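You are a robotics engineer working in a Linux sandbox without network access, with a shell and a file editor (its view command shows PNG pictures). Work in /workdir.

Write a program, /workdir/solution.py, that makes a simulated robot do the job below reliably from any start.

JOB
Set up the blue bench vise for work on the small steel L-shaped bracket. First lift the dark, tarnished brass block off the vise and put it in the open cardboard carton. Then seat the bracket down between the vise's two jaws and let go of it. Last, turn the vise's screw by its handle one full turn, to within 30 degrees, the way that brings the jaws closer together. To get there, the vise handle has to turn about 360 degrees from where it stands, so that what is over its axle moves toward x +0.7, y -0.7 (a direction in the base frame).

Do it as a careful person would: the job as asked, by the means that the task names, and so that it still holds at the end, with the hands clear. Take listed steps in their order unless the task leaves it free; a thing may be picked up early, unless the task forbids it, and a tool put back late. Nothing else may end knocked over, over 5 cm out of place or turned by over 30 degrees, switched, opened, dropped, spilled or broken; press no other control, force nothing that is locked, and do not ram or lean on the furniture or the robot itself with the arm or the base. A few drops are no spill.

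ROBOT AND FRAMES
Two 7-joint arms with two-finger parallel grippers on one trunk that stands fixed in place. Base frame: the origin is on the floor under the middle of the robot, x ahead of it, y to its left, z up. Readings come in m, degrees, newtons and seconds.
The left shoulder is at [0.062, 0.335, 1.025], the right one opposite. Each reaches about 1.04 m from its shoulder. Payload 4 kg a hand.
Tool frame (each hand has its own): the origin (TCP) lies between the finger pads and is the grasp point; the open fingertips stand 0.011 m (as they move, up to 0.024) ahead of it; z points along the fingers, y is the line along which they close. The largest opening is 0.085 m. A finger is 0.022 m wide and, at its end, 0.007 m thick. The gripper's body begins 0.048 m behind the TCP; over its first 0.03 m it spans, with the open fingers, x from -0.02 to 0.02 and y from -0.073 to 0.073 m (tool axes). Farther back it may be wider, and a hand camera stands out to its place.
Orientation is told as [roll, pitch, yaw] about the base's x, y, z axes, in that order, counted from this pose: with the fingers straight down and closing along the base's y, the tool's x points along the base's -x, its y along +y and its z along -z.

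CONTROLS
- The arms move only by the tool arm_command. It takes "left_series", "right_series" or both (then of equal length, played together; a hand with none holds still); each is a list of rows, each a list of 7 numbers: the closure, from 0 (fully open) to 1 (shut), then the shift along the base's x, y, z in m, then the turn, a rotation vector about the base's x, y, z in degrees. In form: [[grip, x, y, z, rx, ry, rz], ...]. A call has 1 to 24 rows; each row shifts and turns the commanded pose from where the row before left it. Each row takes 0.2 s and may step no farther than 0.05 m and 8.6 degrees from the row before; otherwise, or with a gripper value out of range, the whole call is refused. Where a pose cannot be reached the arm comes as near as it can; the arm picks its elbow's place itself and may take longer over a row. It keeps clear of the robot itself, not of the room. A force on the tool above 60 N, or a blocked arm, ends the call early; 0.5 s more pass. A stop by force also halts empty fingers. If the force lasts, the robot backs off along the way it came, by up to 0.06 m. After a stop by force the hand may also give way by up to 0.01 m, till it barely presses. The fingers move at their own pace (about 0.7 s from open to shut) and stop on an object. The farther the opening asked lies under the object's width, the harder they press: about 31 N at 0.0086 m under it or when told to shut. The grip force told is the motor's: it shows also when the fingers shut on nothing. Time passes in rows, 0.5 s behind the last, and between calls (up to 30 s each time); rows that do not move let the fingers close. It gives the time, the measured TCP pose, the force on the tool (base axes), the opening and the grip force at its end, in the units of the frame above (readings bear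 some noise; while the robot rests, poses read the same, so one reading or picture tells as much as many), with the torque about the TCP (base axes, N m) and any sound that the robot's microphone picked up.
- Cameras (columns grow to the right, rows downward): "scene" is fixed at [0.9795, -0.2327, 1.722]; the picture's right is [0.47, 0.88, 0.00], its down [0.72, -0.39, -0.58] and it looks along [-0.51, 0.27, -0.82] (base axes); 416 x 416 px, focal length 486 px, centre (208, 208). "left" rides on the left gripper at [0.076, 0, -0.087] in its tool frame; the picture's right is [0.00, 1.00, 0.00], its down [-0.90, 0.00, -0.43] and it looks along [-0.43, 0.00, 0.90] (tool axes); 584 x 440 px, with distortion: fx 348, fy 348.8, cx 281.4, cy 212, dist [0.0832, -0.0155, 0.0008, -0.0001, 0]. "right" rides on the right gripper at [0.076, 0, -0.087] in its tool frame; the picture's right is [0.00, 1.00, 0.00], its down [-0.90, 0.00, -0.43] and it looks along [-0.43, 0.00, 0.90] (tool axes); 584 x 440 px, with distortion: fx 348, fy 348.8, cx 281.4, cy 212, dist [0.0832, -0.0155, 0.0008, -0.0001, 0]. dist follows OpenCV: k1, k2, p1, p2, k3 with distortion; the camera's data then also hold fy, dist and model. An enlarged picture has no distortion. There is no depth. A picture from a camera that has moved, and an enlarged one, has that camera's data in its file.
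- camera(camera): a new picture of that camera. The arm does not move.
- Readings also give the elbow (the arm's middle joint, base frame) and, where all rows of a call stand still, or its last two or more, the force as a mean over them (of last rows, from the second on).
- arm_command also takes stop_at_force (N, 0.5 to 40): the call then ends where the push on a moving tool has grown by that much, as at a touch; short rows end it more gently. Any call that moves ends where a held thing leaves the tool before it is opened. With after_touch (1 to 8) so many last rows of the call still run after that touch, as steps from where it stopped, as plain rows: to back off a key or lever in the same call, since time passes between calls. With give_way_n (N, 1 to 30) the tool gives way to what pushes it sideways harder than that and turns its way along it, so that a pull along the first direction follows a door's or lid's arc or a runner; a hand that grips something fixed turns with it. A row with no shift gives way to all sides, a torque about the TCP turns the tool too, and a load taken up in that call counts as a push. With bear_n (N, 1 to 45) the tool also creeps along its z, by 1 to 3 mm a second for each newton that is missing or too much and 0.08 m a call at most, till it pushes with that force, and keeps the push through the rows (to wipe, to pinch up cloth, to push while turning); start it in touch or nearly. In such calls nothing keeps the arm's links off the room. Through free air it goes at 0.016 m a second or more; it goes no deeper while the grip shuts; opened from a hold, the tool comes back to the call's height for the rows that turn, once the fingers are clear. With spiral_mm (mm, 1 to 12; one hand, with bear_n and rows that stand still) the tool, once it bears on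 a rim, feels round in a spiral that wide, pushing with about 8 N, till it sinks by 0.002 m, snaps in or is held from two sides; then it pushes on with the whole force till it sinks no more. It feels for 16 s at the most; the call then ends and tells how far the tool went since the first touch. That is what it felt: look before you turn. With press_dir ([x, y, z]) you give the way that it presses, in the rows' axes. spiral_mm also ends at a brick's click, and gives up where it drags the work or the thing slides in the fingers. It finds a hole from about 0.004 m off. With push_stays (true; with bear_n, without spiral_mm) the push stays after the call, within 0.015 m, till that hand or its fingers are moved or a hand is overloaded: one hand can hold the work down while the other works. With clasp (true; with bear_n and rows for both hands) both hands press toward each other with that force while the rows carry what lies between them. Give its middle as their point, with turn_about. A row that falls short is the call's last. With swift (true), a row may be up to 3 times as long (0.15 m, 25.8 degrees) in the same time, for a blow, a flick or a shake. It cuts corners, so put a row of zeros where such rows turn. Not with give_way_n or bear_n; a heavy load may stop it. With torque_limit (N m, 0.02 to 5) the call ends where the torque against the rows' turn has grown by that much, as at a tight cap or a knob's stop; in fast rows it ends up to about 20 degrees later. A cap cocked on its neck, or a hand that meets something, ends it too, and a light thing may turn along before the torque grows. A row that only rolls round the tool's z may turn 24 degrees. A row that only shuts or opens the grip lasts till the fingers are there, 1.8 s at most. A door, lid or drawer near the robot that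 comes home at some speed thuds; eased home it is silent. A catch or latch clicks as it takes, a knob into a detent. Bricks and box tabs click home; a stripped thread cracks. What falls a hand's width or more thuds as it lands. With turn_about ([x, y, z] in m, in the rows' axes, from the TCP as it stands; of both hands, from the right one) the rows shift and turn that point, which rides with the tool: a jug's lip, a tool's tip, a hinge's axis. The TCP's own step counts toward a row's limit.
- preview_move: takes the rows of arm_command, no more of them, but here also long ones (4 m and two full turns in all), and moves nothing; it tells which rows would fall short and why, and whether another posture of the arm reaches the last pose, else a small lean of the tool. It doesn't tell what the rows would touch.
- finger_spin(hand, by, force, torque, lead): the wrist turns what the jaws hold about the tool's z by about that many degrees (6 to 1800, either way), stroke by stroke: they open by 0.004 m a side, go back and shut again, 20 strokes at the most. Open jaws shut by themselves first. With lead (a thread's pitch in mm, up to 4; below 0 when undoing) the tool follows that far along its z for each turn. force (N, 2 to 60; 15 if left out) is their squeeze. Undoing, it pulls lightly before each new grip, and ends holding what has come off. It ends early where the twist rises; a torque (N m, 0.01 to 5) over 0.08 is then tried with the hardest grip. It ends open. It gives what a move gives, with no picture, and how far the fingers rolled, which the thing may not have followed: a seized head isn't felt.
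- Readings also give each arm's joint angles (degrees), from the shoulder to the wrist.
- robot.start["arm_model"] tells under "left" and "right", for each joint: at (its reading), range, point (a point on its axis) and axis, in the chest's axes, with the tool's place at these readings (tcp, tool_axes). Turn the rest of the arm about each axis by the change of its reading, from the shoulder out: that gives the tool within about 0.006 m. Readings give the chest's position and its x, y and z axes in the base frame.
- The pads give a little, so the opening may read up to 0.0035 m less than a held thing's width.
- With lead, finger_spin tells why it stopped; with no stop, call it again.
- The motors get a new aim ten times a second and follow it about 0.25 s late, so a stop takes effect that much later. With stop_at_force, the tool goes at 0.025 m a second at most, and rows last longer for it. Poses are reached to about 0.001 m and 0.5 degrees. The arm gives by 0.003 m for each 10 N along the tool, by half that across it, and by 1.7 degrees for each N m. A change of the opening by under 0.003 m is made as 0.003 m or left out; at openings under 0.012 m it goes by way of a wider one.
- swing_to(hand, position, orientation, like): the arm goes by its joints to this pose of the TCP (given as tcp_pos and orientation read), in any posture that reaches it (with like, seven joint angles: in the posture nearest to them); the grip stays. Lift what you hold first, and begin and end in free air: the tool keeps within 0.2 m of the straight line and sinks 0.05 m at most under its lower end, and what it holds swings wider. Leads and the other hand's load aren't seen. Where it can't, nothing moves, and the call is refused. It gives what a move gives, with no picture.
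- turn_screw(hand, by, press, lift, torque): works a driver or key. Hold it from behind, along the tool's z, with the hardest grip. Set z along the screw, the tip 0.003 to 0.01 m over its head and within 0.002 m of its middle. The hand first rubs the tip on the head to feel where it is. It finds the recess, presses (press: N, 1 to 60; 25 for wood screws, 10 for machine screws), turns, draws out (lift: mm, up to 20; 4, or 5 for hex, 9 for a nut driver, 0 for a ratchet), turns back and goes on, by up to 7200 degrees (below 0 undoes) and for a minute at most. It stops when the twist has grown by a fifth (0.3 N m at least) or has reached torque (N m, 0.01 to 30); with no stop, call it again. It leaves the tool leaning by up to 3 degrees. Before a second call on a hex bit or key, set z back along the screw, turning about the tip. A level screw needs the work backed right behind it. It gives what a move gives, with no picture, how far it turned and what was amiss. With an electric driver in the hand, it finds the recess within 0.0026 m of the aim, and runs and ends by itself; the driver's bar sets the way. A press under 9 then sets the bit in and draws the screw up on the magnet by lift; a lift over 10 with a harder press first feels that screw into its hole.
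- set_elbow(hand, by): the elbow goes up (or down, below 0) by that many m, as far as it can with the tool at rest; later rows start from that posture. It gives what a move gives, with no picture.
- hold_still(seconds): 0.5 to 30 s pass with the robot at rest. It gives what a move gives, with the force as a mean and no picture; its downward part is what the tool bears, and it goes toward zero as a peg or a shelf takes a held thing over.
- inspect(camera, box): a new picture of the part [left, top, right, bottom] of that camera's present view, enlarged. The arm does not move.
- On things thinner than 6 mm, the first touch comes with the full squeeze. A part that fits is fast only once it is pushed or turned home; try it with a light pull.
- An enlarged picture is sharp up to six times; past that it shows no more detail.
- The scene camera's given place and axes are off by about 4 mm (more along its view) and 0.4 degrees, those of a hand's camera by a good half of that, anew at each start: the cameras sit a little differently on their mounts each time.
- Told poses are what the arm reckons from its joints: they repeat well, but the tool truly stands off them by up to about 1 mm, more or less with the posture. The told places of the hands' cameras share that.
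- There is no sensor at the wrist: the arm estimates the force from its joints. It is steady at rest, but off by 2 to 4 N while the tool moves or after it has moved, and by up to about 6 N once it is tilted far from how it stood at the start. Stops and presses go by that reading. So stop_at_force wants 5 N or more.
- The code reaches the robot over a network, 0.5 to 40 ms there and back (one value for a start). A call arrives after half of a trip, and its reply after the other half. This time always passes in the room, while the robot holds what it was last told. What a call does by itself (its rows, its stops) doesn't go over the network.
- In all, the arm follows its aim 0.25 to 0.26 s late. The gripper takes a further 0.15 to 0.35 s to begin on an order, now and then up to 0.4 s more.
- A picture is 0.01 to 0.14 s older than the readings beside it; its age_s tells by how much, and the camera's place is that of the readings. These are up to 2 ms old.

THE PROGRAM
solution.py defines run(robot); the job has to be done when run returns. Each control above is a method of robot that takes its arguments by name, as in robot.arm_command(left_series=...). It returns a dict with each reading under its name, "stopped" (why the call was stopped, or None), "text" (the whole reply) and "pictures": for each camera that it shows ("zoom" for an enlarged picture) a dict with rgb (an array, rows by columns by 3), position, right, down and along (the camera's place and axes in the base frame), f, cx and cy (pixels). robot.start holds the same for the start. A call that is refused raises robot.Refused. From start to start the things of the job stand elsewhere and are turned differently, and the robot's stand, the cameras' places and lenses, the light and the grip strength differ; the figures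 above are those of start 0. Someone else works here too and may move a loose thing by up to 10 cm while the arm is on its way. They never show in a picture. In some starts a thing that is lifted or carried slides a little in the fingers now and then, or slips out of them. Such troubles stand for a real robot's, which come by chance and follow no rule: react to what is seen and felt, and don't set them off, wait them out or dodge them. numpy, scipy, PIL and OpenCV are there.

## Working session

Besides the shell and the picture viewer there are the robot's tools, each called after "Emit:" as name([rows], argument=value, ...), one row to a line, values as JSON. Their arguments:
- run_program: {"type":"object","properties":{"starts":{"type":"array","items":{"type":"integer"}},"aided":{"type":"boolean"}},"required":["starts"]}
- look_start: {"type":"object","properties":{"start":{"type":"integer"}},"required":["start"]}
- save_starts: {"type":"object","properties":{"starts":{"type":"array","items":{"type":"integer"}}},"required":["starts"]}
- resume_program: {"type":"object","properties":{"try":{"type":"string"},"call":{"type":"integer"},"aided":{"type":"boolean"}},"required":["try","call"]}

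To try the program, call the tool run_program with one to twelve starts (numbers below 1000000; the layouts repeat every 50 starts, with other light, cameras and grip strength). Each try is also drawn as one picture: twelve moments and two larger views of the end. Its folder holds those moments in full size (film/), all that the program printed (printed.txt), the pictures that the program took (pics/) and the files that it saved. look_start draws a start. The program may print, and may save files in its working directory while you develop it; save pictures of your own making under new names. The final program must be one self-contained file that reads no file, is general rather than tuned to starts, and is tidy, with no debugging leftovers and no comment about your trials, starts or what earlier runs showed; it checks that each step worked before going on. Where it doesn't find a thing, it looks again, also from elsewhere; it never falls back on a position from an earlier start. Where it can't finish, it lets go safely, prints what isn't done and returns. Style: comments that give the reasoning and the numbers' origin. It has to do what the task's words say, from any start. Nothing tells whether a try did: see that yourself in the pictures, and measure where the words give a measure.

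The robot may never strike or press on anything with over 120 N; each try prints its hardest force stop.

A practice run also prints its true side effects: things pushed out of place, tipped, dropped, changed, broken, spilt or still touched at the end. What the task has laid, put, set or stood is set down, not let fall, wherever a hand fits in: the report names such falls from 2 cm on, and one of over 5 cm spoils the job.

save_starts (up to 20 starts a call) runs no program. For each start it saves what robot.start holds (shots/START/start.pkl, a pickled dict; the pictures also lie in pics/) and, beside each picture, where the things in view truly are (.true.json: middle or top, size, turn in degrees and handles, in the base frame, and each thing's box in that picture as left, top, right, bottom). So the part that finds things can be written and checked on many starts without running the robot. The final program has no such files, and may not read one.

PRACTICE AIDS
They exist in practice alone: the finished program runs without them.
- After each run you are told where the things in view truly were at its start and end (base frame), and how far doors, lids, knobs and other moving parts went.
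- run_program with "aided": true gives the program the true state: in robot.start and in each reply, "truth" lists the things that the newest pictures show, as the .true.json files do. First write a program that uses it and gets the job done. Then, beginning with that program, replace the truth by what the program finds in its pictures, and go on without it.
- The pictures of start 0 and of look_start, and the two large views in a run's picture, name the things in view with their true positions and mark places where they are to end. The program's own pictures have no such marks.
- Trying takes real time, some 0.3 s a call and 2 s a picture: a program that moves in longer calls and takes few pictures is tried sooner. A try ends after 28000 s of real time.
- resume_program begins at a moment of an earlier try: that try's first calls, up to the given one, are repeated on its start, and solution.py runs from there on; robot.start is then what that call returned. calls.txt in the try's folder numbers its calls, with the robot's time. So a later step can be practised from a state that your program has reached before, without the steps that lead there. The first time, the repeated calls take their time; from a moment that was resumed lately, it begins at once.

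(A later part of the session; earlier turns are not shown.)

```bash
cd /workdir && cat src/d_plan.py
```

```text
# ---------------------------------------------------------------- planning
# Every choice is scored by a sum of costs. Each is 0 up to a good value and 1 at its limit, and
# soars past that; so a sum under FEASIBLE has no limit broken by more than a hair.

FEASIBLE = 10
SIDES = {"left": 1, "right": -1}
UPPER_ARM, FOREARM, WRIST_TO_TCP = 0.4208, 0.3143, 0.3095    # from the arm model's joint points
SHOULDER = np.array([0.06, 0.335, 1.025])
STRIDE = 0.025    # of a row in free air: 0.125 m/s
RANDOM = np.random.default_rng(0)


def beyond(value, good, limit):
    share = np.maximum((value - good) / (limit - good), 0)
    return np.minimum(share, 1) ** 2 + 20 * np.maximum(share - 1, 0)


def other_side(side):
    return "left" if side == "right" else "right"


def shoulder(side):
    return SHOULDER * [1, SIDES[side], 1]


def parked(side):
    """Beside the trunk, out of the other arm's way, with the wrist in the middle of its range."""
    outward = turn(Z * 50 * SIDES[side])
    return shift(shoulder(side)) @ outward @ shift([0.33, 0, 0.2]) @ turn(X * 180)


def strain(side, tools):
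    """Cost of these tool poses to the arm, with its elbow up. It spans 0.735 m when straight;
    its wrist bends by 117 degrees at most and rolls by 175."""
    fingers, camera_side = tools[..., :3, 2], tools[..., :3, 0]
    to_wrist = place_of(tools) - WRIST_TO_TCP * fingers - shoulder(side)
    span = np.linalg.norm(to_wrist, axis=-1, keepdims=True)
    out = to_wrist / span
    up = unit(Z - out * out[..., 2:])
    along = np.minimum((UPPER_ARM ** 2 - FOREARM ** 2 + span ** 2) / (2 * span), UPPER_ARM)
    forearm = unit(to_wrist - along * out - np.sqrt(UPPER_ARM ** 2 - along ** 2) * up)
    bend = angle_between(forearm, fingers)
    roll = angle_between(camera_side, unit(np.cross(np.cross(fingers, forearm), fingers)))
    # A wrist that is straight or bent upward flips over on the way.
    droop = (np.cross(forearm, fingers) * np.cross(up, out)).sum(-1)
    return (beyond(span[..., 0], 0.70, 0.73) + beyond(span[..., 0], 0.38, 0.28)
            + beyond(bend, 100, 114) + beyond(roll, 80, 165) + 2 * beyond(droop, 0.35, -0.35)
            + 0.5 * beyond(angle_between(fingers, -Z), 10, 75))


def detour(a, b):
    return 4 * distance(a, b) + np.linalg.norm(rotvec_between(a, b), axis=-1) / 90


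def evolve(cost, spread, families=24, brood=60, rounds=40):
    """The genes of least cost. The best of many random draws each found a family, whose children
    scatter the way its best children went, and so follow narrow valleys (as in CMA-ES). Poor
    families die out. A gene whose spread is 0 is a choice, drawn once from 0 to 1."""
    spread = np.array(spread, float)
    size = len(spread)
    genes = np.where(spread > 0, RANDOM.normal(size=(3000, size)) * spread,
                     RANDOM.random((3000, size)))
    costs = cost(genes)
    founders = np.argsort(costs)[:families]
    best, least = genes[founders], costs[founders]
    middle, scatter = best, np.tile(0.5 * np.eye(size), (families, 1, 1))
    for alive in np.geomspace(families, 2, rounds).round().astype(int):
        keep = np.argsort(least)[:alive]
        best, least, middle, scatter = best[keep], least[keep], middle[keep], scatter[keep]
        steps = RANDOM.normal(size=(alive, brood, size)) @ np.linalg.cholesky(scatter).mT
        genes = middle[:, None] + steps * spread
        costs = cost(genes.reshape(-1, size)).reshape(alive, brood)
        family, order = np.arange(alive), np.argsort(costs)
        better = costs.min(1) < least
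        best[better], least[better] = genes[family, order[:, 0]][better], costs.min(1)[better]
        elite = steps[family[:, None], order[:, :brood // 7]]
        middle = middle + elite.mean(1) * spread
        scatter = 0.6 * scatter + 0.4 * elite.mT @ elite / (brood // 7)
    return best[[least.argmin()]]


class Site:
    """A level place on its owner to lay a thing: the thing's middle within room (x, y) of the
    place's, square to it within about skew degrees, behind walls of some height."""

    def __init__(self, owner, middle, room, skew, walls):
        self.owner, self.middle, self.room = owner, np.array(middle), np.array(room)
        self.skew, self.walls = skew, walls

    def frame(self):
        return self.owner.pose @ shift(self.middle)

    def spread(self):
        return [*self.room / 2, 0, self.skew, 0]

    def poses(self, thing, genes):
        """Genes: x, y, quarter turns, skew, and which face is down."""
        rest = (genes[:, 4] * len(thing.rest_costs)).astype(int)
        poses = turn(np.outer(90 * np.floor(4 * genes[:, 2]) + genes[:, 3], Z)) @ thing.rests[rest]
        poses[:, :2, 3] = genes[:, :2]
        cost = 0.5 * beyond(np.abs(genes[:, :2]), 0, self.room).sum(1) + thing.rest_costs[rest]
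        return self.frame() @ thing.standing(poses), cost


class Move:
    """One way into a place and out again: the tool's pose there, and the shift out to free air."""

    def __init__(self, side, hold, grasp, tool, way, cost):
        self.side, self.hold, self.grasp = side, hold, grasp    # the tool in the thing's frame
        self.tool, self.way, self.cost = tool, way, cost

    def raised(self):
        return shift(self.way) @ self.tool

    def first(self):
        return Move(self.side, self.hold, self.grasp[0], self.tool[0], self.way[0], self.cost[0])


class Planner:
    """Chooses grasps, placings, viewpoints and paths among the solids of a scene."""
    # Genes: which way round, pitch about the closing line, shift across and along the fingers,
    # two angles of misalignment, and the slant of the way out.
    PICK = [0, 35, 8 * MM, 6 * MM, 3, 3, 0.4]
    # Genes after those of the site: two angles of tilt, and the slant of the way out.
    PLACE = [7, 7, 0.4]

    def __init__(self, scene):
        self.scene = scene

    def solids(self, side, without=None):
        idle_hand = parked(other_side(side)), shape((-100, 140, -120, 120, -400, 50))
        return self.scene.solids(without) + [idle_hand]

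    def access(self, side, thing, hold, grasp, tool, slant, rise, opening, slack=0.0):
        """The way out is straight up, or slanted toward the fingers' own line."""
        slant = np.clip(slant, 0, 1)[:, None]
        way = unit((1 - slant) * Z - slant * tool[:, :3, 2])
        way *= rise / np.maximum(way[:, 2:], 0.5)
        hand, solids = hand_shape(hold.width, opening), self.solids(side, thing)
        cost = strain(side, tool) + strain(side, shift(way) @ tool) + 0.5 * slant[:, 0]
        cost += self.scene.clutter.cost(apply(tool, corners(hand)))

        def least_gap(boxes, poses, shares):
            steps = np.vstack([shift(way * share) @ poses for share in shares])
            return gap(boxes, steps, solids).reshape(len(shares), -1).min(0)

        # The thing itself is meant to touch the floor, so its way is checked from just above it.
        least = np.minimum(least_gap(hand, tool, (0, 0.3, 0.65)),
                           least_gap(thing.boxes, tool @ inverse(grasp), (0.12, 0.5)) + slack)
        return Move(side, hold, grasp, tool, way, cost + 2 * beyond(least, 6 * MM, 1 * MM))

    def reach_for(self, side, thing, hold, grasp, tool, slant):
        # Slack: a thing may well lie against something before it is picked up.
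        return self.access(side, thing, hold, grasp, tool, slant, 0.06, hold.wide, slack=5 * MM)

    def pick(self, side, thing, hold, poses, genes):
        closing = np.where(genes[:, :1] > 0.5, hold.axis, -hold.axis)
        fingers = unit(np.cross(closing, np.cross(closing, poses[..., 2, :3])) + 1e-9)
        tip = fingertip(hold.width)
        grasp = shift(np.tile(hold.middle, (len(genes), 1)))
        grasp[:, :3, :3] = np.stack([np.cross(closing, fingers), closing, fingers], 2)
        grasp = grasp @ turn(np.outer(genes[:, 1], Y))
        grasp = grasp @ shift(np.outer(genes[:, 2], X) + np.outer(genes[:, 3] - tip, Z))
        # The closing pads square the thing up, so at the end of its reach the hand may come askew.
        tool = poses @ grasp @ turn(np.outer(genes[:, 4], X) + np.outer(genes[:, 5], Z))
        move = self.reach_for(side, thing, hold, grasp, tool, genes[:, 6])
        move.cost += 4 * beyond(np.hypot(genes[:, 4], genes[:, 5]), 0, 13)

        x, _, z = apply(inverse(grasp), hold.points).T
        depth = np.minimum(PAD_HALF_WIDTH - np.abs(x), tip - z)
        between = np.clip(0.5 + depth / (6 * MM), 0, 1).mean(0)
        move.cost += 2 * beyond(between / hold.enough, 1, 0.4) + beyond(depth.max(0), 6 * MM, 0)
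        move.cost += beyond(np.abs(genes[:, 2]), 0, 30 * MM)    # off its middle, a thing twists
        to_thing = gap(hand_shape(hold.wide), inverse(poses) @ tool, [(np.eye(4), thing.boxes)])
        move.cost += 2 * beyond(to_thing, 5 * MM, 2 * MM)
        return move

    def place(self, side, thing, hold, grasp, site, genes):
        """A thing set down at a tilt of up to 22 degrees rocks flat: that is half of what would
        tip the block or the bracket over."""
        poses, cost = site.poses(thing, genes)
        tilt = np.c_[genes[:, 5:7], np.zeros(len(genes))]
        tilted = thing.standing(turned(poses, tilt), site.frame()[2, 3])
        rise = max(site.walls + 0.02, 0.06)
        move = self.access(side, thing, hold, grasp, tilted @ grasp, genes[:, 7], rise, hold.loose)
        move.cost += cost + 2 * beyond(np.linalg.norm(tilt, axis=1), 0, 22)
        move.cost += beyond(tilted[:, 2, 3] - poses[:, 2, 3], 0, 9 * MM)
        flat_gap = gap(thing.boxes, shift(Z * 0.01) @ poses, self.solids(side, thing))
        move.cost += beyond(flat_gap, 5 * MM, 1.5 * MM)
        return move, poses

    def best_placing(self, side, thing, hold, grasp, site, now):
        """The best placing with the grasp as it is; of like ones, the nearest to the tool now."""
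        def placing(genes):
            return self.place(side, thing, hold, np.tile(grasp, (len(genes), 1, 1)), site, genes)[0]

        def cost(genes):
            move = placing(genes)
            return move.cost + detour(now, move.raised())

        return placing(evolve(cost, site.spread() + self.PLACE)).first()

    def best_transfer(self, thing, site, source=None, afterwards=None):
        """The best pick and placing, from where the thing lies or from anywhere on a source site.
        Afterwards is a pick that has to be possible once the thing has been laid down."""
        first, second = len(self.PICK), len(self.PICK) + len(site.spread() + self.PLACE)

        def transfer(genes, side, hold):
            poses, cost = source.poses(thing, genes[:, second:]) if source else (thing.pose, 0)
            pick = self.pick(side, thing, hold, poses, genes)
            place, laid = self.place(side, thing, hold, pick.grasp, site, genes[:, first:])
            pick.cost += cost
            if afterwards:
                grasp = np.tile(afterwards.grasp, (len(genes), 1, 1))
                place.cost += self.reach_for(afterwards.side, thing, afterwards.hold, grasp,
                                             laid @ grasp, np.zeros(len(genes))).cost
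            return pick, place

        spread = self.PICK + site.spread() + self.PLACE + (source.spread() if source else [])
        lying = thing.rests[0] if source else thing.pose
        plans = []
        for side, hold in itertools.product(SIDES, thing.holds):
            if abs(lying[2, :3] @ hold.axis) < 0.75:    # the pads can't close from top and bottom
                genes = evolve(lambda g: sum(m.cost for m in transfer(g, side, hold)), spread)
                plans.append([move.first() for move in transfer(genes, side, hold)])
        return min(plans, key=lambda plan: plan[0].cost + plan[1].cost)

    def free_air(self, side, tools, hand, without=None):
        """Cost of passing near things: 25 mm cover what a moving arm cuts off its corners."""
        room = gap(hand, tools, self.solids(side, without), enough=25 * MM)
        return (2 * beyond(room, 25 * MM, 4 * MM)
                + self.scene.clutter.cost(apply(tools, corners(hand)) - Z * 15 * MM))

    def best_view(self, points, away, direction, hands, without=None):
        """The hand and tool pose whose camera shows these points best, from about that far away
        and in about that direction. Hands holds the present poses of those that may look."""
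        target = points.mean(0)

        def viewing(genes):
            # The target sits a little above the picture's middle, clear of the fingers.
            cameras = shift(target) @ turn(np.c_[genes[:, :2], np.zeros(len(genes))])
            cameras = cameras @ turn(np.outer(genes[:, 2], Z)) @ turn(X * 180)
            return cameras @ shift(np.outer(away + genes[:, 3], [-0.1, 0, -1]))

        def cost(genes, side):
            cameras = viewing(genes)
            tools = cameras @ inverse(HAND_CAMERA)
            unseen = hidden(np.repeat(place_of(cameras), len(points), 0),
                            np.tile(points, (len(genes), 1)), self.scene.solids(without))
            return (2 * strain(side, tools) + self.free_air(side, tools, hand_shape(OPEN))
                    + 2 * beyond(angle_between(cameras[:, :3, 2], direction), 0, 60)
                    + beyond(np.abs(genes[:, 3]), 0, away / 2) + 0.1 * detour(hands[side], tools)
                    + 5 * unseen.reshape(len(genes), -1).mean(1))

        found = [(side, evolve(lambda g: cost(g, side), [25, 25, 90, away / 5], 6, 40, 15))
                 for side in hands]
        side, genes = min(found, key=lambda pair: cost(pair[1], pair[0])[0])
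        return side, viewing(genes)[0] @ inverse(HAND_CAMERA)

    def paths(self, side, start, goal, hand, without):
        """Ways from start to goal, best first, each with its cost of passing near things. They
        run straight, or higher, or drawn in toward the shoulder, and roll either way round."""
        top = max(start[2, 3], goal[2, 3])
        ways = []
        for wind, lift, level, draw in itertools.product(
                (0, -1, 1), (0, 0.02, 0.05, 0.1, 0.18), (False, True), (0, 0.06, 0.15)):
            a, b = (shift(Z * (lift + level * (top - end[2, 3]))
                          + draw * unit((shoulder(side) - place_of(end)) * [1, 1, 0])) @ end
                    for end in (start, goal))
            # The pause at each corner lets the arm, which lags by a row, get there.
            poses = np.vstack([line(start, a, STRIDE), a[None], line(a, b, STRIDE, wind), b[None],
                               line(b, goal, STRIDE)])
            near = self.free_air(side, poses, hand, without)
            cost = near + strain(side, poses)
            ways.append((cost.max() + 2 * cost.mean() + 0.05 * len(poses), near.max(), poses))
        return [way[1:] for way in sorted(ways, key=lambda way: way[0])]

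    def best_cranking(self, side, angles):
        """The tool pose that holds the knob, relative to the knob's place. The tool keeps its
        orientation while the knob turns between the pads, and leans to stay clear of the bar."""
        hand = hand_shape(KNOB_WIDTH, KNOB_WIDTH + 24 * MM)
        vise = self.scene.vise.pose
        swept = (vise @ shift(AXLE), shape((-60, 60, -5, 5, -60, 60)))
        solids = self.solids(side, self.scene.crank) + [swept]

        def holding(genes):
            # The pads' middle lies 5 mm ahead of the TCP.
            return (turn(np.outer(genes[:, 0], Y)) @ turn(np.outer(230 + genes[:, 1], X))
                    @ turn(-90 * Z) @ shift(-5 * MM * Z))

        def cost(genes):
            tools = (knob_places(vise, angles)[:, None] @ holding(genes)).reshape(-1, 4, 4)
            each = strain(side, tools) + 2 * beyond(gap(hand, tools, solids), 6 * MM, 2 * MM)
            each += self.scene.clutter.cost(apply(tools, corners(hand)))
            return (each.reshape(len(angles), -1).max(0)
                    + beyond(np.abs(genes), 0, np.array([45, 30])).sum(1))

        genes = evolve(cost, [15, 10], 4, 30, 12)
        return cost(genes)[0], side, holding(genes)[0]
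```

```bash
cd /workdir && cat src/e_arms.py src/f_scene.py
```

```text
# ---------------------------------------------------------------- the robot

class Failed(Exception):
    """A step did not work; whoever catches this looks again and has another go."""


class Lost(Failed):
    """The thing is no longer between the fingers."""


class Arms:
    """The robot's controls in terms of poses."""

    def __init__(self, robot):
        self.robot, self.readings = robot, robot.start
        self.closure = dict.fromkeys(SIDES, 0.0)
        self.mount_error = {side: mount_error(View(robot.start["pictures"][side]), self.pose(side))
                            for side in SIDES}

    def pose(self, side):
        pose = shift(self.readings[side + "_tcp_pos"])
        angles = Rotation.from_euler("xyz", self.readings[side + "_orientation"], degrees=True)
        pose[:3, :3] = angles.as_matrix() @ np.diag([-1, 1, -1])
        return pose

    def width(self, side):
        return float(np.clip(self.readings[side + "_gripper_width"], 0, OPEN))

    def rows(self, side, poses):
        poses = np.vstack([self.pose(side)[None], poses])
        return np.c_[np.full(len(poses) - 1, self.closure[side]), np.diff(place_of(poses), axis=0),
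                     rotvec_between(poses[:-1], poses[1:])].tolist()

    def reaches(self, side, poses):
        # A preview takes 24 rows at most, but long ones.
        picked = np.unique(np.linspace(0, len(poses) - 1, 24).round().astype(int))
        reply = self.robot.preview_move(**{side + "_series": self.rows(side, poses[picked])})
        return "fall short" not in reply["text"]

    def follow(self, side, poses, **guard):
        """Move through the poses. Tells whether something stopped the hand."""
        rows = self.rows(side, poses)
        for i in range(0, len(rows), 24):
            self.readings = self.robot.arm_command(**{side + "_series": rows[i:i + 24]}, **guard)
            if self.readings["stopped"]:
                return True
        return False

    def go(self, side, goal, step=STRIDE, **guard):
        return self.follow(side, line(self.pose(side), goal, step), **guard)

    def open_to(self, side, width):
        closure = 1 - width / OPEN
        if closure != self.closure[side]:
            self.closure[side] = closure
            self.follow(side, self.pose(side)[None])

    def view(self, camera, box=None):
        if box is None:
            reply = self.robot.camera(camera=camera)
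        else:
            reply = self.robot.inspect(camera=camera, box=box)
        picture, = reply["pictures"].values()
        if camera not in SIDES:
            return View(picture)
        tool = self.pose(camera)
        return View(picture, tool[:3, :3] @ self.mount_error[camera],
                    [(tool, hand_shape(self.width(camera))[:9])])


# ---------------------------------------------------------------- the scene

BENCH_HEIGHT = 0.89    # to begin the search with; the vise's fit then measures it
WOOD = np.array([0.26, 0.42])    # the bench's chroma in neutral light
# Ranges of chroma relative to the bench's, so that the light's colour cancels out.
BROWN = (-0.09, -0.15), (0.14, 0.2)
STEEL_BLUE = (-0.9, -0.75), (-0.33, -0.38)
OLIVE = (-0.5, -0.28), (-0.08, 0.35)
GREY = (-0.45, -0.6), (0, -0.16)
SURE = 0.5


class Thing:
    """A thing's shape and colour, the ways it can lie (rotation vectors; rest_costs for those
    it may be laid in), the turns that leave it the same, and where it was last seen."""

    def __init__(self, name, boxes, colour, step, rests=(0 * Z,), rest_costs=(), same=(), holds=()):
        self.name, self.boxes, self.colour, self.step, self.holds = name, boxes, colour, step, holds
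        self.rests, self.rest_costs = turn(rests), np.array(rest_costs, float)
        self.same = turn([0 * Z, *same])
        self.corners = corners(boxes)
        self.size = np.linalg.norm(np.ptp(self.corners, axis=0))
        self.outline = Outline(boxes, self.size / 25)
        self.body = np.vstack([grid(*np.linspace(b[0:6:2], b[1:6:2], 7)[1::2].T) for b in boxes])
        self.pose = None

    def standing(self, poses, floor=0.0):
        lowest = apply(poses, self.corners)[..., 2].min(-1)
        return shift(np.multiply.outer(floor - lowest, Z)) @ poses

    def settle(self, pose):
        """Of the poses that look the same, keep the most upright, then the nearest to the last."""
        poses = pose @ self.same
        turning = 0 if self.pose is None else detour(self.pose, poses)
        self.pose = poses[np.argmax(poses[:, 2, 2] + 0.5 * poses[:, 2, 0] - 0.1 * turning)]


class Clutter:
    """How high anything else on the bench may stand. A line of sight that ends on bare wood has
    passed through empty air, and nothing here overhangs empty air by much."""
    CELL = 6 * MM
    LEVELS = np.array([4, 15, 30, 45, 65, 90, 120, 160, 200, 250]) * MM

    def __init__(self, frame):
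        self.frame = frame @ shift([-1.0, -0.02, 0])
        self.cells = apply(self.frame, grid(np.arange(240) * self.CELL, np.arange(95) * self.CELL,
                                            self.LEVELS))
        self.unknown = np.ones(len(self.cells), bool)
        self.heights = np.zeros((240, 95), np.float32)

    def update(self, views, solids):
        for view in views:
            # Closing the mask passes over paint spots and screw heads.
            width = 1 + 2 * round(0.008 * view.f / (view.eye[2] - self.frame[2, 3]))
            bare = cv2.morphologyEx(view.mask(BROWN), cv2.MORPH_CLOSE, np.ones((width, width)))
            clear = self.unknown & (view.sample(bare, self.cells) > 0)
            clear[clear] = ~hidden(view.eye, self.cells[clear], solids)
            self.unknown &= ~clear
        count = np.cumprod(self.unknown.reshape(-1, len(self.LEVELS)), 1).sum(1)
        heights = np.r_[0, self.LEVELS[1:], 0.5][count]
        # The solids are planned round exactly, so they don't count here.
        floor = self.cells[::len(self.LEVELS)]
        for pose, boxes in solids:
            heights[inside(boxes + np.array([-10, 10, -10, 10, -200, 200, 0]) * MM,
                           apply(inverse(pose), floor))] = 0
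        self.heights = cv2.dilate(heights.reshape(240, 95).astype(np.float32), np.ones((3, 3)))

    def cost(self, points):
        """It levels off under FEASIBLE, as the heights are only upper bounds."""
        local = apply(inverse(self.frame), points).astype(np.float32)
        heights = cv2.remap(self.heights, local[..., 1] / self.CELL, local[..., 0] / self.CELL,
                            cv2.INTER_LINEAR)
        depth = np.minimum(heights - local[..., 2], heights / 2).max(1)
        return 4 * np.tanh(np.maximum(depth, 0) / 0.02)


class Scene:
    """What the cameras have shown."""

    def __init__(self, arms):
        self.arms = arms
        self.vise = Thing("vise", np.vstack([VISE_BODY, VISE_SLIDE]), STEEL_BLUE, 10 * MM)
        self.crank = Thing("crank", CRANK, None, None)
        self.carton = Thing("carton", CARTON, BROWN, 10 * MM, same=[180 * Z])
        flips = [180 * unit(v) for v in (X, Z, X + Z, X - Z)]
        self.block = Thing("block", BLOCK, OLIVE, 6 * MM, [0 * X, 90 * X], [0],
                           [90 * Y, 180 * Y, 270 * Y, *flips], BLOCK_HOLDS)
        self.bracket = Thing("bracket", BRACKET, GREY, 3 * MM, [0 * X, -90 * Y, -135 * X], [0, 1.5],
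                             [180 * unit(Y + Z)], BRACKET_HOLDS)
        self.in_carton = Site(self.carton, CARTON_FLOOR * Z, (0.04, 0.02), 6, CARTON_TOP)
        self.in_vise = Site(self.vise, BEAM_TOP * Z, (0.006, 0.012), 20, JAW_TOP - BEAM_TOP)
        self.clutter = Clutter(np.eye(4))
        self.wood = {}
        self.views = []

    def solids(self, without=None):
        things = [self.vise, self.crank, self.carton, self.block, self.bracket]
        solids = [(t.pose, t.boxes) for t in things if t is not without and t.pose is not None]
        return solids + ([] if self.vise.pose is None else [(self.vise.pose, BENCH)])

    def bench(self):
        """The bench between the vise and the carton, behind the front of the vise's base plate."""
        along = (inverse(self.vise.pose) @ self.carton.pose)[0, 3]
        return Site(self.vise, (along / 2, 0.11, 0), (max(abs(along) / 2, 0.1), 0.09), 45, 0)

    def lies_in(self, thing, site):
        points = apply(inverse(site.frame()) @ thing.pose, thing.corners)
        floor = (0.055, 0.035) if site is self.in_carton else (0.02, 0.015)
        return (np.abs(points.mean(0)[:2]) < floor).all() and abs(points[:, 2].min()) < 8 * MM

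    def places_to_search(self, thing):
        if thing.pose is not None:
            yield thing.pose
        for along in (0, -0.25, -0.5):
            yield self.vise.pose @ shift([along, 0.12, 0])

    def look(self, camera, box=None):
        view = self.arms.view(camera, box)
        loose = cv2.inRange(view.chroma, tuple(WOOD - 0.2), tuple(WOOD + 0.2)) > 0
        if box is None and loose.mean() > 0.12:
            self.wood[camera] = np.median(view.chroma[loose], axis=0)
        view.chroma -= self.wood.get(camera, WOOD)
        if box is None:
            self.views.append(view)
        return view

    def map_clutter(self):
        self.clutter.update(self.views, self.solids()[:-1])
        self.views = []

    def floors(self, thing):
        """Points that the thing might stand on."""
        def level(frame, x0, x1, y0, y1, z):
            return apply(frame, grid(np.arange(x0, x1, thing.step), np.arange(y0, y1, thing.step), [z]))

        if self.vise.pose is None:
            return level(np.eye(4), -0.3, 1.2, -1.1, 1.1, BENCH_HEIGHT)
        vise = self.vise.pose
        spots = [level(vise, -0.9, 0.2, -0.06, 0.45, 0)]
        if thing.holds:
            spots += [level(vise, -0.06, 0.06, -0.05, 0.05, JAW_TOP),
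                      level(vise, -0.02, 0.02, -0.09, 0.02, BEAM_TOP),
                      level(vise, -0.06, 0.06, -0.01, 0.11, PLATE_TOP)]
            if self.carton.pose is not None:
                spots.append(level(self.carton.pose, -0.055, 0.055, -0.035, 0.035, CARTON_FLOOR))
        return np.vstack(spots)

    def score(self, thing, view, pose):
        others = self.solids(thing) + view.fingers
        edges = match(thing.outline, view, pose[None], 0.6 * MM, others)[0]
        body = apply(pose, thing.body)
        body = body[view.shows(body) & ~hidden(view.eye, body, others)]
        colour = view.sample(view.mask(thing.colour), body).sum() / max(len(body), 1)
        return edges * min(1, 0.4 + colour)

    def search(self, thing, view):
        """The likeliest poses in a view, with their scores, best first."""
        spots = self.floors(thing)
        middles = spots + Z * np.ptp(thing.corners[:, 2]) * 0.4
        spots, middles = spots[view.shows(middles)], middles[view.shows(middles)]
        mask = view.mask(thing.colour)

        def colour_on_ring(radius):
            ring = turn(np.outer(np.arange(0, 360, 45), Z))[:, :3, 0] * radius * thing.size
            return view.sample(mask, middles[:, None] + ring).mean(1)

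        within = colour_on_ring(0.12)
        order = np.argsort(colour_on_ring(0.7) - within)
        spots = spots[order[within[order] > 0.3][:4000]]
        # Spots in one tile are seen from about the same side, so the same edges show.
        tiles = np.unique((unit(spots - view.eye) * 4).round(), axis=0, return_inverse=True)[1]
        yaws = np.arange(0, 180 if thing in (self.carton, self.block) else 360, 12)
        found = []
        for tile, rest, yaw in itertools.product(np.unique(tiles), thing.rests, yaws):
            poses = shift(spots[tiles == tile]) @ thing.standing(turn(Z * yaw) @ rest)
            scores = match(thing.outline, view, poses, thing.step * 0.4)
            found.append((scores.max(), poses[scores.argmax()]))
        guesses = [pose for _, pose in sorted(found, key=lambda pair: -pair[0])[:12]]
        others = self.solids(thing) + view.fingers
        slides = [X, Y, Z] if thing is self.vise else [X, Y]
        poses = [refine(thing.outline, view, pose, slides, [Z], thing.step * 0.4, others)
                 for pose in guesses]
        return sorted(((self.score(thing, view, p), p) for p in poses), key=lambda pair: -pair[0])

    def find(self, thing, camera, view=None):
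        """Look for the thing in a picture, enlarging the likeliest places if it shows small."""
        view = view or self.look(camera)
        tried = []
        for score, pose in self.search(thing, view):
            if len(tried) == 3 or any(distance(pose, p) < thing.size for p in tried):
                continue
            tried.append(pose)
            span = thing.size * view.f / np.linalg.norm(place_of(pose) - view.eye)
            if span < (130 if thing is self.vise else 60):
                middle, half = view.project(place_of(pose)), max(span, 35)
                middle = np.clip(middle, half, view.size - half)
                box = np.r_[middle - half, middle + half].round().astype(int).tolist()
                score, pose = (self.search(thing, self.look(camera, box)) or [(0, pose)])[0]
            if score > SURE:
                self.place(thing, pose)
                return True
        return False

    def place(self, thing, pose):
        thing.settle(pose)
        if thing is self.vise:
            if self.crank.pose is None:
                self.clutter = Clutter(pose)
            self.crank.pose = crank_poses(pose, 0)

    def refit(self, thing, view):
        pose = refine(thing.outline, view, thing.pose, [X, Y], [], 2 * MM,
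                      self.solids(thing) + view.fingers)
        if self.score(thing, view, pose) > SURE:
            self.place(thing, pose)

    def find_in_hand(self, thing, view):
        return True

    def find_crank(self, camera, expected):
        view = self.look(camera)
        others = self.solids(self.crank) + view.fingers
        angles = expected + np.arange(-180, 180, 3.0)
        scores = [match(self.crank.outline, view, pose[None], 2 * MM, others)[0]
                  for pose in crank_poses(self.vise.pose, angles)]
        angle = angles[np.argmax(scores)]
        self.crank.pose = crank_poses(self.vise.pose, angle)
        return angle
```

```bash
cd /workdir && cat src/g_job.py dev/tail.py dev/tools.py
```

```text
# ---------------------------------------------------------------- the job

TOUCH = 7     # N: the force reading wanders by up to 4 N while the arm moves


class Job:
    def __init__(self, robot):
        self.arms = Arms(robot)
        self.scene = Scene(self.arms)
        self.planner = Planner(self.scene)
        self.active = None     # the hand that is away from its parking place
        self.held = None       # the thing in that hand, and how the hand holds it
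        self.hold = self.grasp = None

    # Moving about

    def travel(self, side, goal):
        """Through free air, with whatever the hand holds; the other hand makes room first."""
        if self.active not in (None, side):
            self.park(self.active)
        self.active = side
        hand = hand_shape(self.arms.width(side))
        if self.held:
            points = apply(inverse(self.grasp), corners(self.held.boxes))
            hand = np.vstack([hand, np.r_[np.c_[points.min(0), points.max(0)].ravel(), 0]])
        ways = self.planner.paths(side, self.arms.pose(side), goal, hand, self.held)
        near, poses = next((way for way in ways[:8] if self.arms.reaches(side, way[1])), ways[0])
        # Where it may brush something the hand goes guarded, which also makes it slow.
        self.arms.follow(side, poses, **({"stop_at_force": 15} if near > 2 else {}))
        self.check_hold()
        now = self.arms.pose(side)
        if distance(now, goal) > 8 * MM or np.linalg.norm(rotvec_between(now, goal)) > 5:
            raise Failed("the arm did not get where it was sent")

    def park(self, side):
        self.travel(side, parked(side))
        self.active = None

    def check_hold(self):
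        if self.held and ("left the" in (self.arms.readings["stopped"] or "")
                          or self.arms.width(self.active) < self.hold.width - 5 * MM):
            thing, self.held = self.held, None
            thing.pose = self.arms.pose(self.active) @ inverse(self.grasp)
            raise Lost(f"the {thing.name} is not in the fingers")

    def advance(self, side, goal, step=5 * MM):
        """Guarded, so slowly. Gives how far the hand stopped short."""
        self.arms.go(side, goal, step, stop_at_force=TOUCH)
        return distance(self.arms.pose(side), goal)

    def withdraw(self, side, way):
        self.arms.go(side, shift(way) @ self.arms.pose(side), 10 * MM, stop_at_force=20)

    # Looking

    def look_at(self, points, away, direction, without):
        hands = {side: self.arms.pose(side) for side in ([self.active] if self.held else SIDES)}
        side, tool = self.planner.best_view(points, away, direction, hands, without)
        self.travel(side, tool)
        if not self.held:
            self.arms.open_to(side, OPEN)
        return side

    def locate(self, thing):
        """Find the thing with a hand camera: where it was last, else where the scene camera sees
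        it, else along the bench; from above at first, then from other sides."""
        def leads():
            if thing.pose is not None:
                yield thing.pose, 0.27, -Z
            if self.scene.find(thing, "scene"):
                yield thing.pose, 0.27, -Z
            for direction in (-Z, *unit(RANDOM.normal(size=(2, 3)) * [0.4, 0.4, 0] - Z)):
                for place in self.scene.places_to_search(thing):
                    yield place, 0.35, direction

        for pose, away, direction in leads():
            try:
                side = self.look_at(apply(pose, thing.corners), away, direction, thing)
            except Lost:
                raise
            except Failed:
                continue
            if self.scene.find(thing, side):
                return
        raise LookupError(f"the {thing.name} can't be found")

    # Picking up and laying down

    def pick_up(self, thing, pick):
        side, planned = pick.side, thing.pose
        self.travel(side, pick.raised())
        self.arms.open_to(side, OPEN)
        if not self.scene.find(thing, side):
            raise Failed(f"the {thing.name} is not where it was")
        if detour(planned, thing.pose) > 0.12:    # some 10 mm and 7 degrees
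            raise Failed(f"the {thing.name} lies otherwise than it seemed")
        tool = thing.pose @ inverse(planned) @ pick.tool
        self.arms.open_to(side, pick.hold.wide)
        self.arms.go(side, shift(pick.way) @ tool)
        if self.advance(side, tool) > 3 * MM:
            self.withdraw(side, pick.way)
            raise Failed(f"the hand met something on its way to the {thing.name}")
        self.arms.open_to(side, 0)
        if abs(self.arms.width(side) - pick.hold.width) > 5 * MM:
            self.arms.open_to(side, max(pick.hold.wide, self.arms.width(side) + 8 * MM))
            self.withdraw(side, pick.way)
            raise Failed(f"the fingers did not close on the {thing.name} as planned")
        self.held, self.hold = thing, pick.hold
        self.grasp = pick.grasp @ inverse(tool) @ self.arms.pose(side)
        self.withdraw(side, pick.way)
        self.check_hold()

    def set_down(self, place):
        """Lower the held thing until it touches, and let go only then."""
        side = place.side
        self.arms.go(side, place.raised())
        # The last stretch is straight down, in short rows for a gentle stop, to 8 mm below.
        short = self.advance(side, shift(place.way * 0.08) @ place.tool)
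        if short < 3 * MM:
            short = self.advance(side, shift(-8 * MM * Z) @ place.tool, 1.5 * MM) - 8 * MM
        else:
            short += 0.08 * np.linalg.norm(place.way)
        self.check_hold()
        if not (self.arms.readings["stopped"] and short < 9 * MM):
            self.arms.go(side, place.raised(), 10 * MM)
            raise Failed(f"the {self.held.name} did not touch down where it should")
        self.let_go(place.way)

    def let_go(self, way):
        side = self.active
        self.held.pose = self.arms.pose(side) @ inverse(self.grasp)
        self.held = None
        self.arms.open_to(side, self.hold.loose)
        self.withdraw(side, way)
        self.arms.open_to(side, OPEN)

    def lay_down(self, place, site):
        """Over the site, look afresh at it and at the thing in the fingers, as either may have
        shifted, and plan anew; go down once that plan starts where the hand is."""
        side, thing = place.side, self.held
        for _ in range(5):
            try:
                self.travel(side, place.raised())
                view, now = self.scene.look(side), self.arms.pose(side)
                thing.pose = now @ inverse(self.grasp)
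                if not self.scene.find_in_hand(thing, view):
                    self.held = None
                    raise Lost(f"the {thing.name} does not show between the fingers")
                self.grasp = inverse(thing.pose) @ now
                if site is self.scene.in_vise:
                    self.scene.refit(site.owner, view)
                if site is self.scene.in_carton and not self.scene.find(site.owner, side, view):
                    self.locate(site.owner)
                    now = self.arms.pose(side)
                place = self.planner.best_placing(side, thing, self.hold, self.grasp, site, now)
                if place.cost > FEASIBLE:
                    return False
                if detour(now, place.raised()) < 0.25:    # some 25 mm and 14 degrees
                    self.set_down(place)
                    return True
            except Lost:
                raise
            except Failed as trouble:
                print(f"Trying again: {trouble}.")
        return False

    def lay_aside(self):
        """Put the held thing on a free part of the bench."""
        side, bench = self.active, self.scene.bench()
        place = self.planner.best_placing(side, self.held, self.hold, self.grasp, bench,
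                                          self.arms.pose(side))
        if not self.lay_down(place, bench):
            raise LookupError(f"there is no place for the {self.held.name}")

    def plan(self, thing, site):
        """The grasp that can pick the thing up may not fit into the site. Then it goes to a spot
        on the bench first, from which either hand takes it the better way."""
        def cost(plan):
            return sum(move.cost for move in plan)

        self.scene.map_clutter()
        direct = self.planner.best_transfer(thing, site)
        if cost(direct) > 3.5:
            bench = self.scene.bench()
            second = self.planner.best_transfer(thing, site, source=bench)
            first = self.planner.best_transfer(thing, bench, afterwards=second[0])
            if max(cost(first), cost(second)) + 1.5 < cost(direct):
                return *first, bench
        return *direct, site

    def bring(self, thing, site):
        fresh = False
        for _ in range(12):
            try:
                if not (fresh and self.scene.find(thing, self.active)):
                    self.locate(thing)
                fresh = True
                if self.scene.lies_in(thing, site):
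                    return
                pick, place, target = self.plan(thing, site)
                if pick.cost > FEASIBLE:
                    fresh = False
                    raise Failed(f"no grasp reaches the {thing.name}")
                self.pick_up(thing, pick)
                if not self.lay_down(place, target):
                    self.lay_aside()
            except Failed as trouble:
                print(f"Trying again: {trouble}.")
                if self.active and not self.held:
                    self.arms.open_to(self.active, OPEN)
        raise LookupError(f"the {thing.name} could not be put in its place")

    # The screw

    def turn_screw(self):
        scene, arms = self.scene, self.arms
        side = self.look_at(apply(scene.crank.pose, scene.crank.corners), 0.27, -Z, scene.crank)
        angle = scene.find_crank(side, 0)
        goal = angle + 360
        for _ in range(8):
            if abs(goal - angle) < 10:
                return
            angles = np.linspace(angle, goal, 9)
            _, side, holding = min(self.planner.best_cranking(side, angles) for side in SIDES)
            way = 0.05 * (scene.vise.pose @ holding)[:3, :3] @ -Z
            self.travel(side, shift(way) @ knob_places(scene.vise.pose, angle) @ holding)
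            angle = scene.find_crank(side, angle)
            angle = self.crank(side, holding, angle, goal)
            arms.open_to(side, KNOB_WIDTH + 24 * MM)
            self.withdraw(side, way)
            arms.open_to(side, OPEN)
            angle = scene.find_crank(side, angle)
        raise LookupError(f"the screw is {goal - angle:.0f} degrees short of its turn")

    def crank(self, side, holding, angle, goal):
        """Take the knob and lead it round. Gives the angle up to which the hand had it."""
        vise, arms = self.scene.vise.pose, self.arms
        arms.open_to(side, KNOB_WIDTH + 24 * MM)
        if self.advance(side, knob_places(vise, angle) @ holding) > 3 * MM:
            return angle
        arms.open_to(side, 0)
        while angle != goal and abs(arms.width(side) - KNOB_WIDTH) < 3 * MM:
            end = np.clip(goal, angle - 60, angle + 60)
            if arms.follow(side, knob_places(vise, np.linspace(angle, end, 9)[1:]) @ holding):
                break
            angle = end
        return angle

    # All of it

    def work(self, to_do):
        scene = self.scene
        self.locate_vise()
        self.locate(scene.carton)
        scene.find(scene.bracket, "scene")
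        self.bring(scene.block, scene.in_carton)
        to_do.pop(0)
        self.bring(scene.bracket, scene.in_vise)
        to_do.pop(0)
        self.turn_screw()
        to_do.pop(0)

    def locate_vise(self):
        self.scene.find(self.scene.vise, "scene")
        for side in SIDES:
            self.park(side)
        self.locate(self.scene.vise)

    def finish(self):
        if self.held:
            self.advance(self.active, shift(-0.3 * Z) @ self.arms.pose(self.active))
            self.let_go(0.06 * Z)
        if self.active:
            self.park(self.active)


def run(robot):
    to_do = ["put the block in the carton", "seat the bracket in the vise", "turn the screw"]
    job = Job(robot)
    try:
        job.work(to_do)
    except (LookupError, Failed, robot.Refused) as trouble:
        print(f"Stopped: {trouble}. Not done: {'; '.join(to_do)}.")
    job.finish()


# ================================================================ DEBUG TAIL (practice only)
import pickle, time, traceback
np.set_printoptions(suppress=True, linewidth=200, precision=1)
LOG = []
NAMES = {'tarnished brass manifold': 'block', 'empty pump carton': 'carton', 'corner brace': 'bracket', 'vise jaws': 'vise', 'vise handle': 'crank'}
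def true_pose(name, t):
    if name == 'vise': return shift([*t['top'][:2], 0.89]) @ turn(Z * t['yaw'])
    if name == 'carton': return shift([*t['centre'][:2], 0.89]) @ turn(Z * t['yaw'])
    if name == 'block': return shift(t['centre']) @ turn(Z * (t['yaw'] - 90))
    if name == 'bracket': return shift([*t['centre'][:2], t['foot_top_z'][0] + 0.0125]) @ turn(Z * (t['yaw'] + 180))
class Spy:
    def __init__(s, robot): s.r = robot; s.start = robot.start; s.Refused = robot.Refused; s.truth = {}; s.n = 0; s.shown = set(); s.note(robot.start)
    def note(s, reply):
        t = reply.get('truth')
        if t and 'pictures' in reply and reply['pictures']: s.shown = set()
        for x in (t['things'] if isinstance(t, dict) else t or []):
            if x['name'] in NAMES: s.truth[NAMES[x['name']]] = x; s.shown.add(NAMES[x['name']])
    def __getattr__(s, name):
        def call(**kw):
            r = getattr(s.r, name)(**kw); s.n += 1
            if name != 'preview_move': s.note(r)
            if name == 'arm_command':
                h = 'left' if 'left_series' in kw else 'right'; rows = kw[h + '_series']
                extra = [k for k in r if 'reach' in k or 'sound' in k or 'heard' in k or 'micro' in k]
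                if VERBOSE or r['stopped'] or extra: print(f"   #{s.n} {h[0]} n{len(rows)} g{rows[0][0]:.2f} {'S%d' % kw['stop_at_force'] if 'stop_at_force' in kw else ''} t{r['time']} p{np.array(r[h+'_tcp_pos'])/MM} w{r[h+'_gripper_width']/MM:.1f} F{np.array(r[h+'_wrist_force'])} q{np.round(r[h+'_joint angles']).astype(int)}", (r['stopped'] or '')[:90], [(k, r[k]) for k in extra] or '')
            if name == 'preview_move' and 'fall short' in r['text']: print('   preview:', [str(v)[:260] for k, v in r.items() if 'fall short' in k])
            return r
        return call
def wrap(cls, name, after):
    f = getattr(cls, name)
    def g(self, *a, **k):
        t0 = time.process_time(); r = f(self, *a, **k); o = after(self, r, time.process_time() - t0, *a, **k)
        return r if o is None else o[0]
    setattr(cls, name, g)
def err(sc, th, pose):
    t = sc.arms.robot.truth.get(th.name)
    if t is None or th.name == 'crank': return ''
    P = true_pose(th.name, t) @ th.same; k = np.argmin(np.linalg.norm(rotvec_between(P, pose), axis=1))
    return f"err {(place_of(pose) - place_of(P[k])) / MM} {rotvec_between(P[k], pose)} tilt{t.get('tilt')}"
def after_look(sc, v, dt, camera, box=None):
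    spy = sc.arms.robot
    LOG.append(dict(n=spy.n, camera=camera, box=box, eye=v.eye, axes=v.axes, fingers=v.fingers, wood=sc.wood.get(camera, WOOD), truth=dict(spy.truth), shown=set(spy.shown), asked=[],
                    held=JOB[0].held and JOB[0].held.name, grasp=JOB[0].grasp, poses={t.name: t.pose for t in (sc.vise, sc.crank, sc.carton, sc.block, sc.bracket)}))
    v.entry = LOG[-1]
def after_search(sc, r, dt, th, v, *a, **k):
    v.entry['asked'].append(th.name)
    print(f"  search {th.name} in #{v.entry['n']} {v.entry['camera']}{' zoom' if v.entry['box'] else ''} {dt:.1f}s", *([f'{r[0][0]:.2f}', err(sc, th, r[0][1])] if r else ['nothing']))
def after_find(sc, r, dt, th, camera, view=None):
    spy = sc.arms.robot
    if CHEAT and spy.truth:
        if th.name not in spy.shown: return (False,)
        sc.place(th, true_pose(th.name, spy.truth[th.name])); return (True,)
    if not r: print('  NOT FOUND', th.name, camera)
def desc(m, V):
    z = (inverse(V) @ m.tool)[:3, 2]
    return f'{m.side[0]} w{m.hold.width/MM:.0f} c{m.cost:.1f} lean{angle_between(z,-Z):.0f}@{np.degrees(np.arctan2(z[1],z[0])):.0f} tilt{np.degrees(np.arccos(min(1,np.abs((m.tool@inverse(m.grasp))[2,:3]).max()))):.0f}'
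wrap(Scene, 'look', after_look); wrap(Scene, 'search', after_search); wrap(Scene, 'find', after_find)
wrap(Planner, 'best_transfer', lambda p, r, dt, *a, **k: print(f'  plan {dt:.0f}s', list(k), *[desc(m, p.scene.vise.pose) + ' |' for m in r]))
wrap(Planner, 'best_placing', lambda p, r, dt, *a: print(f'  placing {dt:.0f}s', desc(r, p.scene.vise.pose), f'detour {detour(a[-1], r.raised()):.2f}'))
wrap(Planner, 'best_cranking', lambda p, r, dt, *a: print(f'  cranking {r[1]} c{r[0]:.1f} z', r[2][:3, 2] * 10))
wrap(Scene, 'find_crank', lambda s, r, dt, *a: print('  crank at', r, 'true', s.arms.robot.truth.get('crank', {}).get('now')))
wrap(Scene, 'find_in_hand', lambda s, r, dt, th, v: print('  in hand', th.name, r, err(s, th, th.pose), 'moved', place_of(JOB[0].grasp @ inverse(v.fingers[0][0]) @ th.pose) / MM, rotvec_between(np.eye(4), JOB[0].grasp @ inverse(v.fingers[0][0]) @ th.pose)))
wrap(Job, 'advance', lambda j, r, dt, *a: print(f'  advance short {r/MM:.1f}'))
wrap(Job, 'pick_up', lambda j, r, dt, *a: print(f'  picked w{j.arms.width(j.active)/MM:.1f}'))
JOB = []
wrap(Job, '__init__', lambda j, r, dt, *a: JOB.append(j))
real_run = run
def run(robot):
    spy = Spy(robot); t0 = time.time()
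    try: real_run(spy)
    except Exception: print(traceback.format_exc())
    pickle.dump(LOG, open('log.pkl', 'wb'))
    print(f'END real {time.time() - t0:.0f}s cpu {time.process_time():.0f}s calls {spy.n} pictures {len(LOG)} robot {JOB[0].arms.readings["time"]}s')
import pickle,json,glob,time,os,sys
np.set_printoptions(suppress=True,linewidth=200,precision=4)
def show(view,items,s=1.0,edges=False):
    im=cv2.resize(view.rgb[:,:,::-1],None,fx=s,fy=s,interpolation=cv2.INTER_CUBIC)
    if edges:
        yy,xx=np.nonzero(view.edges); im[((yy+.5)*s).astype(int),((xx+.5)*s).astype(int)]=(255,255,0)
    for it in items:
        o,T=it[:2]
        pts,al=o.seen(view,T,it[2] if len(it)>2 else ())
        for q in (view.project(apply(T,pts))+.5)*s-.5: cv2.circle(im,tuple(np.round(q*16).astype(int)),14,(0,0,255),-1,cv2.LINE_AA,4)
    return im
def sheet(ims,cols,path):
    H=max(i.shape[0] for i in ims); W=max(i.shape[1] for i in ims)
    ims=[np.pad(i,((0,H-i.shape[0]),(0,W-i.shape[1]),(0,0))) for i in ims]
    while len(ims)%cols: ims.append(ims[0]*0)
    cv2.imwrite(path,np.vstack([np.hstack(ims[i:i+cols]) for i in range(0,len(ims),cols)]))
def label(im,t): cv2.putText(im,str(t),(3,14),0,0.5,(0,0,0),3); cv2.putText(im,str(t),(3,14),0,0.5,(0,255,0),1); return im
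def truth(s):
    T={}
    for c in ('scene','left','right'):
        for x in json.load(open(f'shots/{s}/pics/000_{c}.true.json'))['things']: T[x['name']]=x
    return T
def vise_true(T):
    b=T['tarnished brass manifold']; return shift([*b['centre'][:2],0.89])@turn(Z*(b['yaw']-90))
def start(s): return pickle.load(open(f'shots/{s}/start.pkl','rb'))
```

```bash
cd /workdir && cat runs/007_start0/printed.txt | grep -v '^   #' | head -120; ls runs/007_start0 runs/007_start0/pics | head -120; cat dev/mont.py
```

```text
  search vise in #1 scene 0.3s 0.63 err [-9.   1.2 -4.4] [0.  0.  0.5] tiltNone
  search vise in #11 right 0.4s 0.63 err [ 0.2 -2.4 -2.1] [ 0.   0.  -0.5] tiltNone
  search carton in #12 scene 1.0s 0.60 err [-10.5  -1.3   0. ] [0.  0.  1.4] tilt0
  search carton in #15 right 0.7s 0.55 err [-1.7 -2.9  0. ] [ 0.   0.  -1.8] tilt0
  search bracket in #16 scene 3.8s 0.69 err [-242.5  488.2    0. ] [ 0.   0.  29.6] tilt0
  search bracket in #17 scene zoom 1.6s 0.73 err [-313.7  485.9  -11.1] [-122.2  -59.7   15.6] tilt0
  search block in #18 scene 0.3s 0.50 err [ -35.3   26.1 -110. ] [0.  0.  1.7] tilt0
  search block in #19 scene zoom 0.2s 0.80 err [-7.  -0.2  0. ] [0.  0.  0.1] tilt0
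  search block in #22 right 0.3s 0.91 err [ 0.5 -2.3  0. ] [ 0.   0.  -0.3] tilt0
  plan 4s [] r w28 c0.3 lean25@87 tilt1 | r w28 c0.9 lean20@82 tilt5 |
  search block in #25 right 0.3s 0.43 err [-13.7 -16.4 -18. ] [-64.2  63.1   0.8] tilt0
  advance short 0.6
  picked w28.0
  in hand block True err [ 0.3 -0.4  2.6] [-3.3  4.2 -0.6] tilt5 moved [0. 0. 0.] [-0. -0.  0.]
  search carton in #33 right 0.8s 0.74 err [ 0.8 -1.8  0. ] [ 0.   0.  -0.2] tilt0
  placing 1s r w28 c0.8 lean20@82 tilt5 detour 0.01
  advance short 0.7
  advance short 13.8
  search block in #40 right 0.3s 0.71 err [ 0.2 -1.2 -1. ] [0.  0.  0.8] tilt0
  search bracket in #43 right 1.8s 0.84 err [ 142.1 -203.9   -5.5] [ 39.3 -82.   24.4] tilt0
  search bracket in #44 right zoom 0.4s 0.76 err [  85.7 -148.4   -5.5] [100.8 -32.5  93.7] tilt0
  plan 5s [] r w2 c0.1 lean21@55 tilt0 | r w2 c0.5 lean22@74 tilt5 |
  search bracket in #47 right 2.1s 0.79 err [-0.2 -2.4  0. ] [0.  0.  0.5] tilt0
  advance short 0.9
  picked w1.9
  in hand bracket True err [ 1.2 -1.4  1.9] [-3.8 -4.9 -0.3] tilt6 moved [ 0.  0. -0.] [-0. -0.  0.]
  placing 1s r w2 c0.6 lean21@72 tilt6 detour 0.02
  advance short 0.3
  advance short 7.6
  search bracket in #62 right 4.0s 0.66 err [ 83.1  10.3 -76.5] [  5.7  97.9 -69.8] tilt0
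  search bracket in #63 right zoom 0.2s 0.80 err [ 84.5  17.8 -82.1] [-142.3    5.8  -41.2] tilt0
  crank at 6.0 true 0.0
  cranking left c13.1 z [ 5.5  6.3 -5.5]
  cranking right c2.9 z [-0.1  5.6 -8.3]
  crank at 6.0 true 0.0
  advance short 0.2
  crank at 192.0 true 361.0
  cranking left c2.3 z [ 5.4  3.8 -7.5]
  cranking right c1.2 z [-0.   3.4 -9.4]
  crank at 21.0 true 361.0
  advance short 44.8
  crank at 96.0 true 367.8
  cranking left c2.9 z [ 5.8  4.7 -6.7]
  cranking right c2.9 z [ 0.   5.6 -8.3]
  crank at 9.0 true 367.8
  advance short 42.1
  crank at 3.0 true 366.4
  cranking left c13.1 z [ 5.5  6.3 -5.5]
  cranking right c3.0 z [-0.   5.6 -8.3]
  crank at 12.0 true 366.4
  advance short 0.9
  crank at 186.0 true 720.6
  cranking left c2.3 z [ 5.4  3.8 -7.5]
  cranking right c1.2 z [ 0.   3.4 -9.4]
  crank at 24.0 true 720.6
  advance short 44.0
  crank at 96.0 true 727.2
  cranking left c2.9 z [ 5.8  4.7 -6.7]
  cranking right c2.9 z [-0.   5.6 -8.3]
  crank at 9.0 true 727.2
  advance short 39.8
  crank at 186.0 true 723.6
  cranking left c2.3 z [ 5.4  3.7 -7.5]
  cranking right c1.2 z [ 0.   3.4 -9.4]
  crank at 6.0 true 723.6
  advance short 1.4
  crank at 195.0 true 1083.9
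  cranking left c2.3 z [ 5.4  3.7 -7.5]
  cranking right c1.2 z [-0.   3.4 -9.4]
  crank at 24.0 true 1083.9
  advance short 45.1
  crank at 96.0 true 1091.1
Stopped: the screw is 270 degrees short of its turn. Not done: turn the screw.
END real 782s cpu 45s calls 158 pictures 35 robot 282.9s
runs/007_start0:
calls.txt
film
film.png
log.pkl
pics
printed.txt
solution.py

runs/007_start0/pics:
000_left.json
000_left.png
000_right.json
000_right.png
000_scene.json
000_scene.png
001_scene.json
001_scene.png
014_right.json
014_right.png
015_scene.json
015_scene.png
019_right.json
019_right.png
020_scene.json
020_scene.png
021_zoom.json
021_zoom.png
022_scene.json
022_scene.png
023_zoom.json
023_zoom.png
027_right.json
027_right.png
031_right.json
031_right.png
041_right.json
041_right.png
050_right.json
050_right.png
054_right.json
054_right.png
055_zoom.json
055_zoom.png
059_right.json
059_right.png
070_right.json
070_right.png
078_right.json
078_right.png
079_zoom.json
079_zoom.png
083_right.json
083_right.png
087_right.json
087_right.png
102_right.json
102_right.png
106_right.json
106_right.png
112_right.json
112_right.png
115_right.json
115_right.png
121_right.json
121_right.png
124_right.json
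124_right.png
139_right.json
139_right.png
143_right.json
143_right.png
148_right.json
148_right.png
152_right.json
152_right.png
157_right.json
157_right.png
160_right.json
160_right.png
176_right.json
176_right.png
180_right.json
180_right.png
185_right.json
185_right.png
import sys,cv2,numpy as np
out=sys.argv[1]; cols=int(sys.argv[2]); H=int(sys.argv[3]); fs=sys.argv[4:]
ims=[]
for f in fs:
    im=cv2.imread(f); s=H/im.shape[0]; im=cv2.resize(im,None,fx=s,fy=s,interpolation=cv2.INTER_AREA if s<1 else cv2.INTER_CUBIC)
    cv2.putText(im,'/'.join(f.split('/')[-3:])[-34:].replace('.png',''),(3,14),0,0.45,(0,255,0),1); ims.append(im)
W=max(i.shape[1] for i in ims)
ims=[np.pad(i[:H],((0,H-i[:H].shape[0]),(0,W-i.shape[1]),(0,0))) for i in ims]
while len(ims)%cols: ims.append(ims[0]*0)
cv2.imwrite(out,np.vstack([np.hstack(ims[i:i+cols]) for i in range(0,len(ims),cols)]))
```

```bash
cd /workdir && P=runs/007_start0/pics && python dev/mont.py dev/m.png 3 440 $P/014_right.png $P/019_right.png $P/027_right.png $P/031_right.png $P/041_right.png $P/050_right.png $P/054_right.png $P/059_right.png $P/070_right.png $P/078_right.png $P/083_right.png $P/087_right.png
```

```text
(no output)
```

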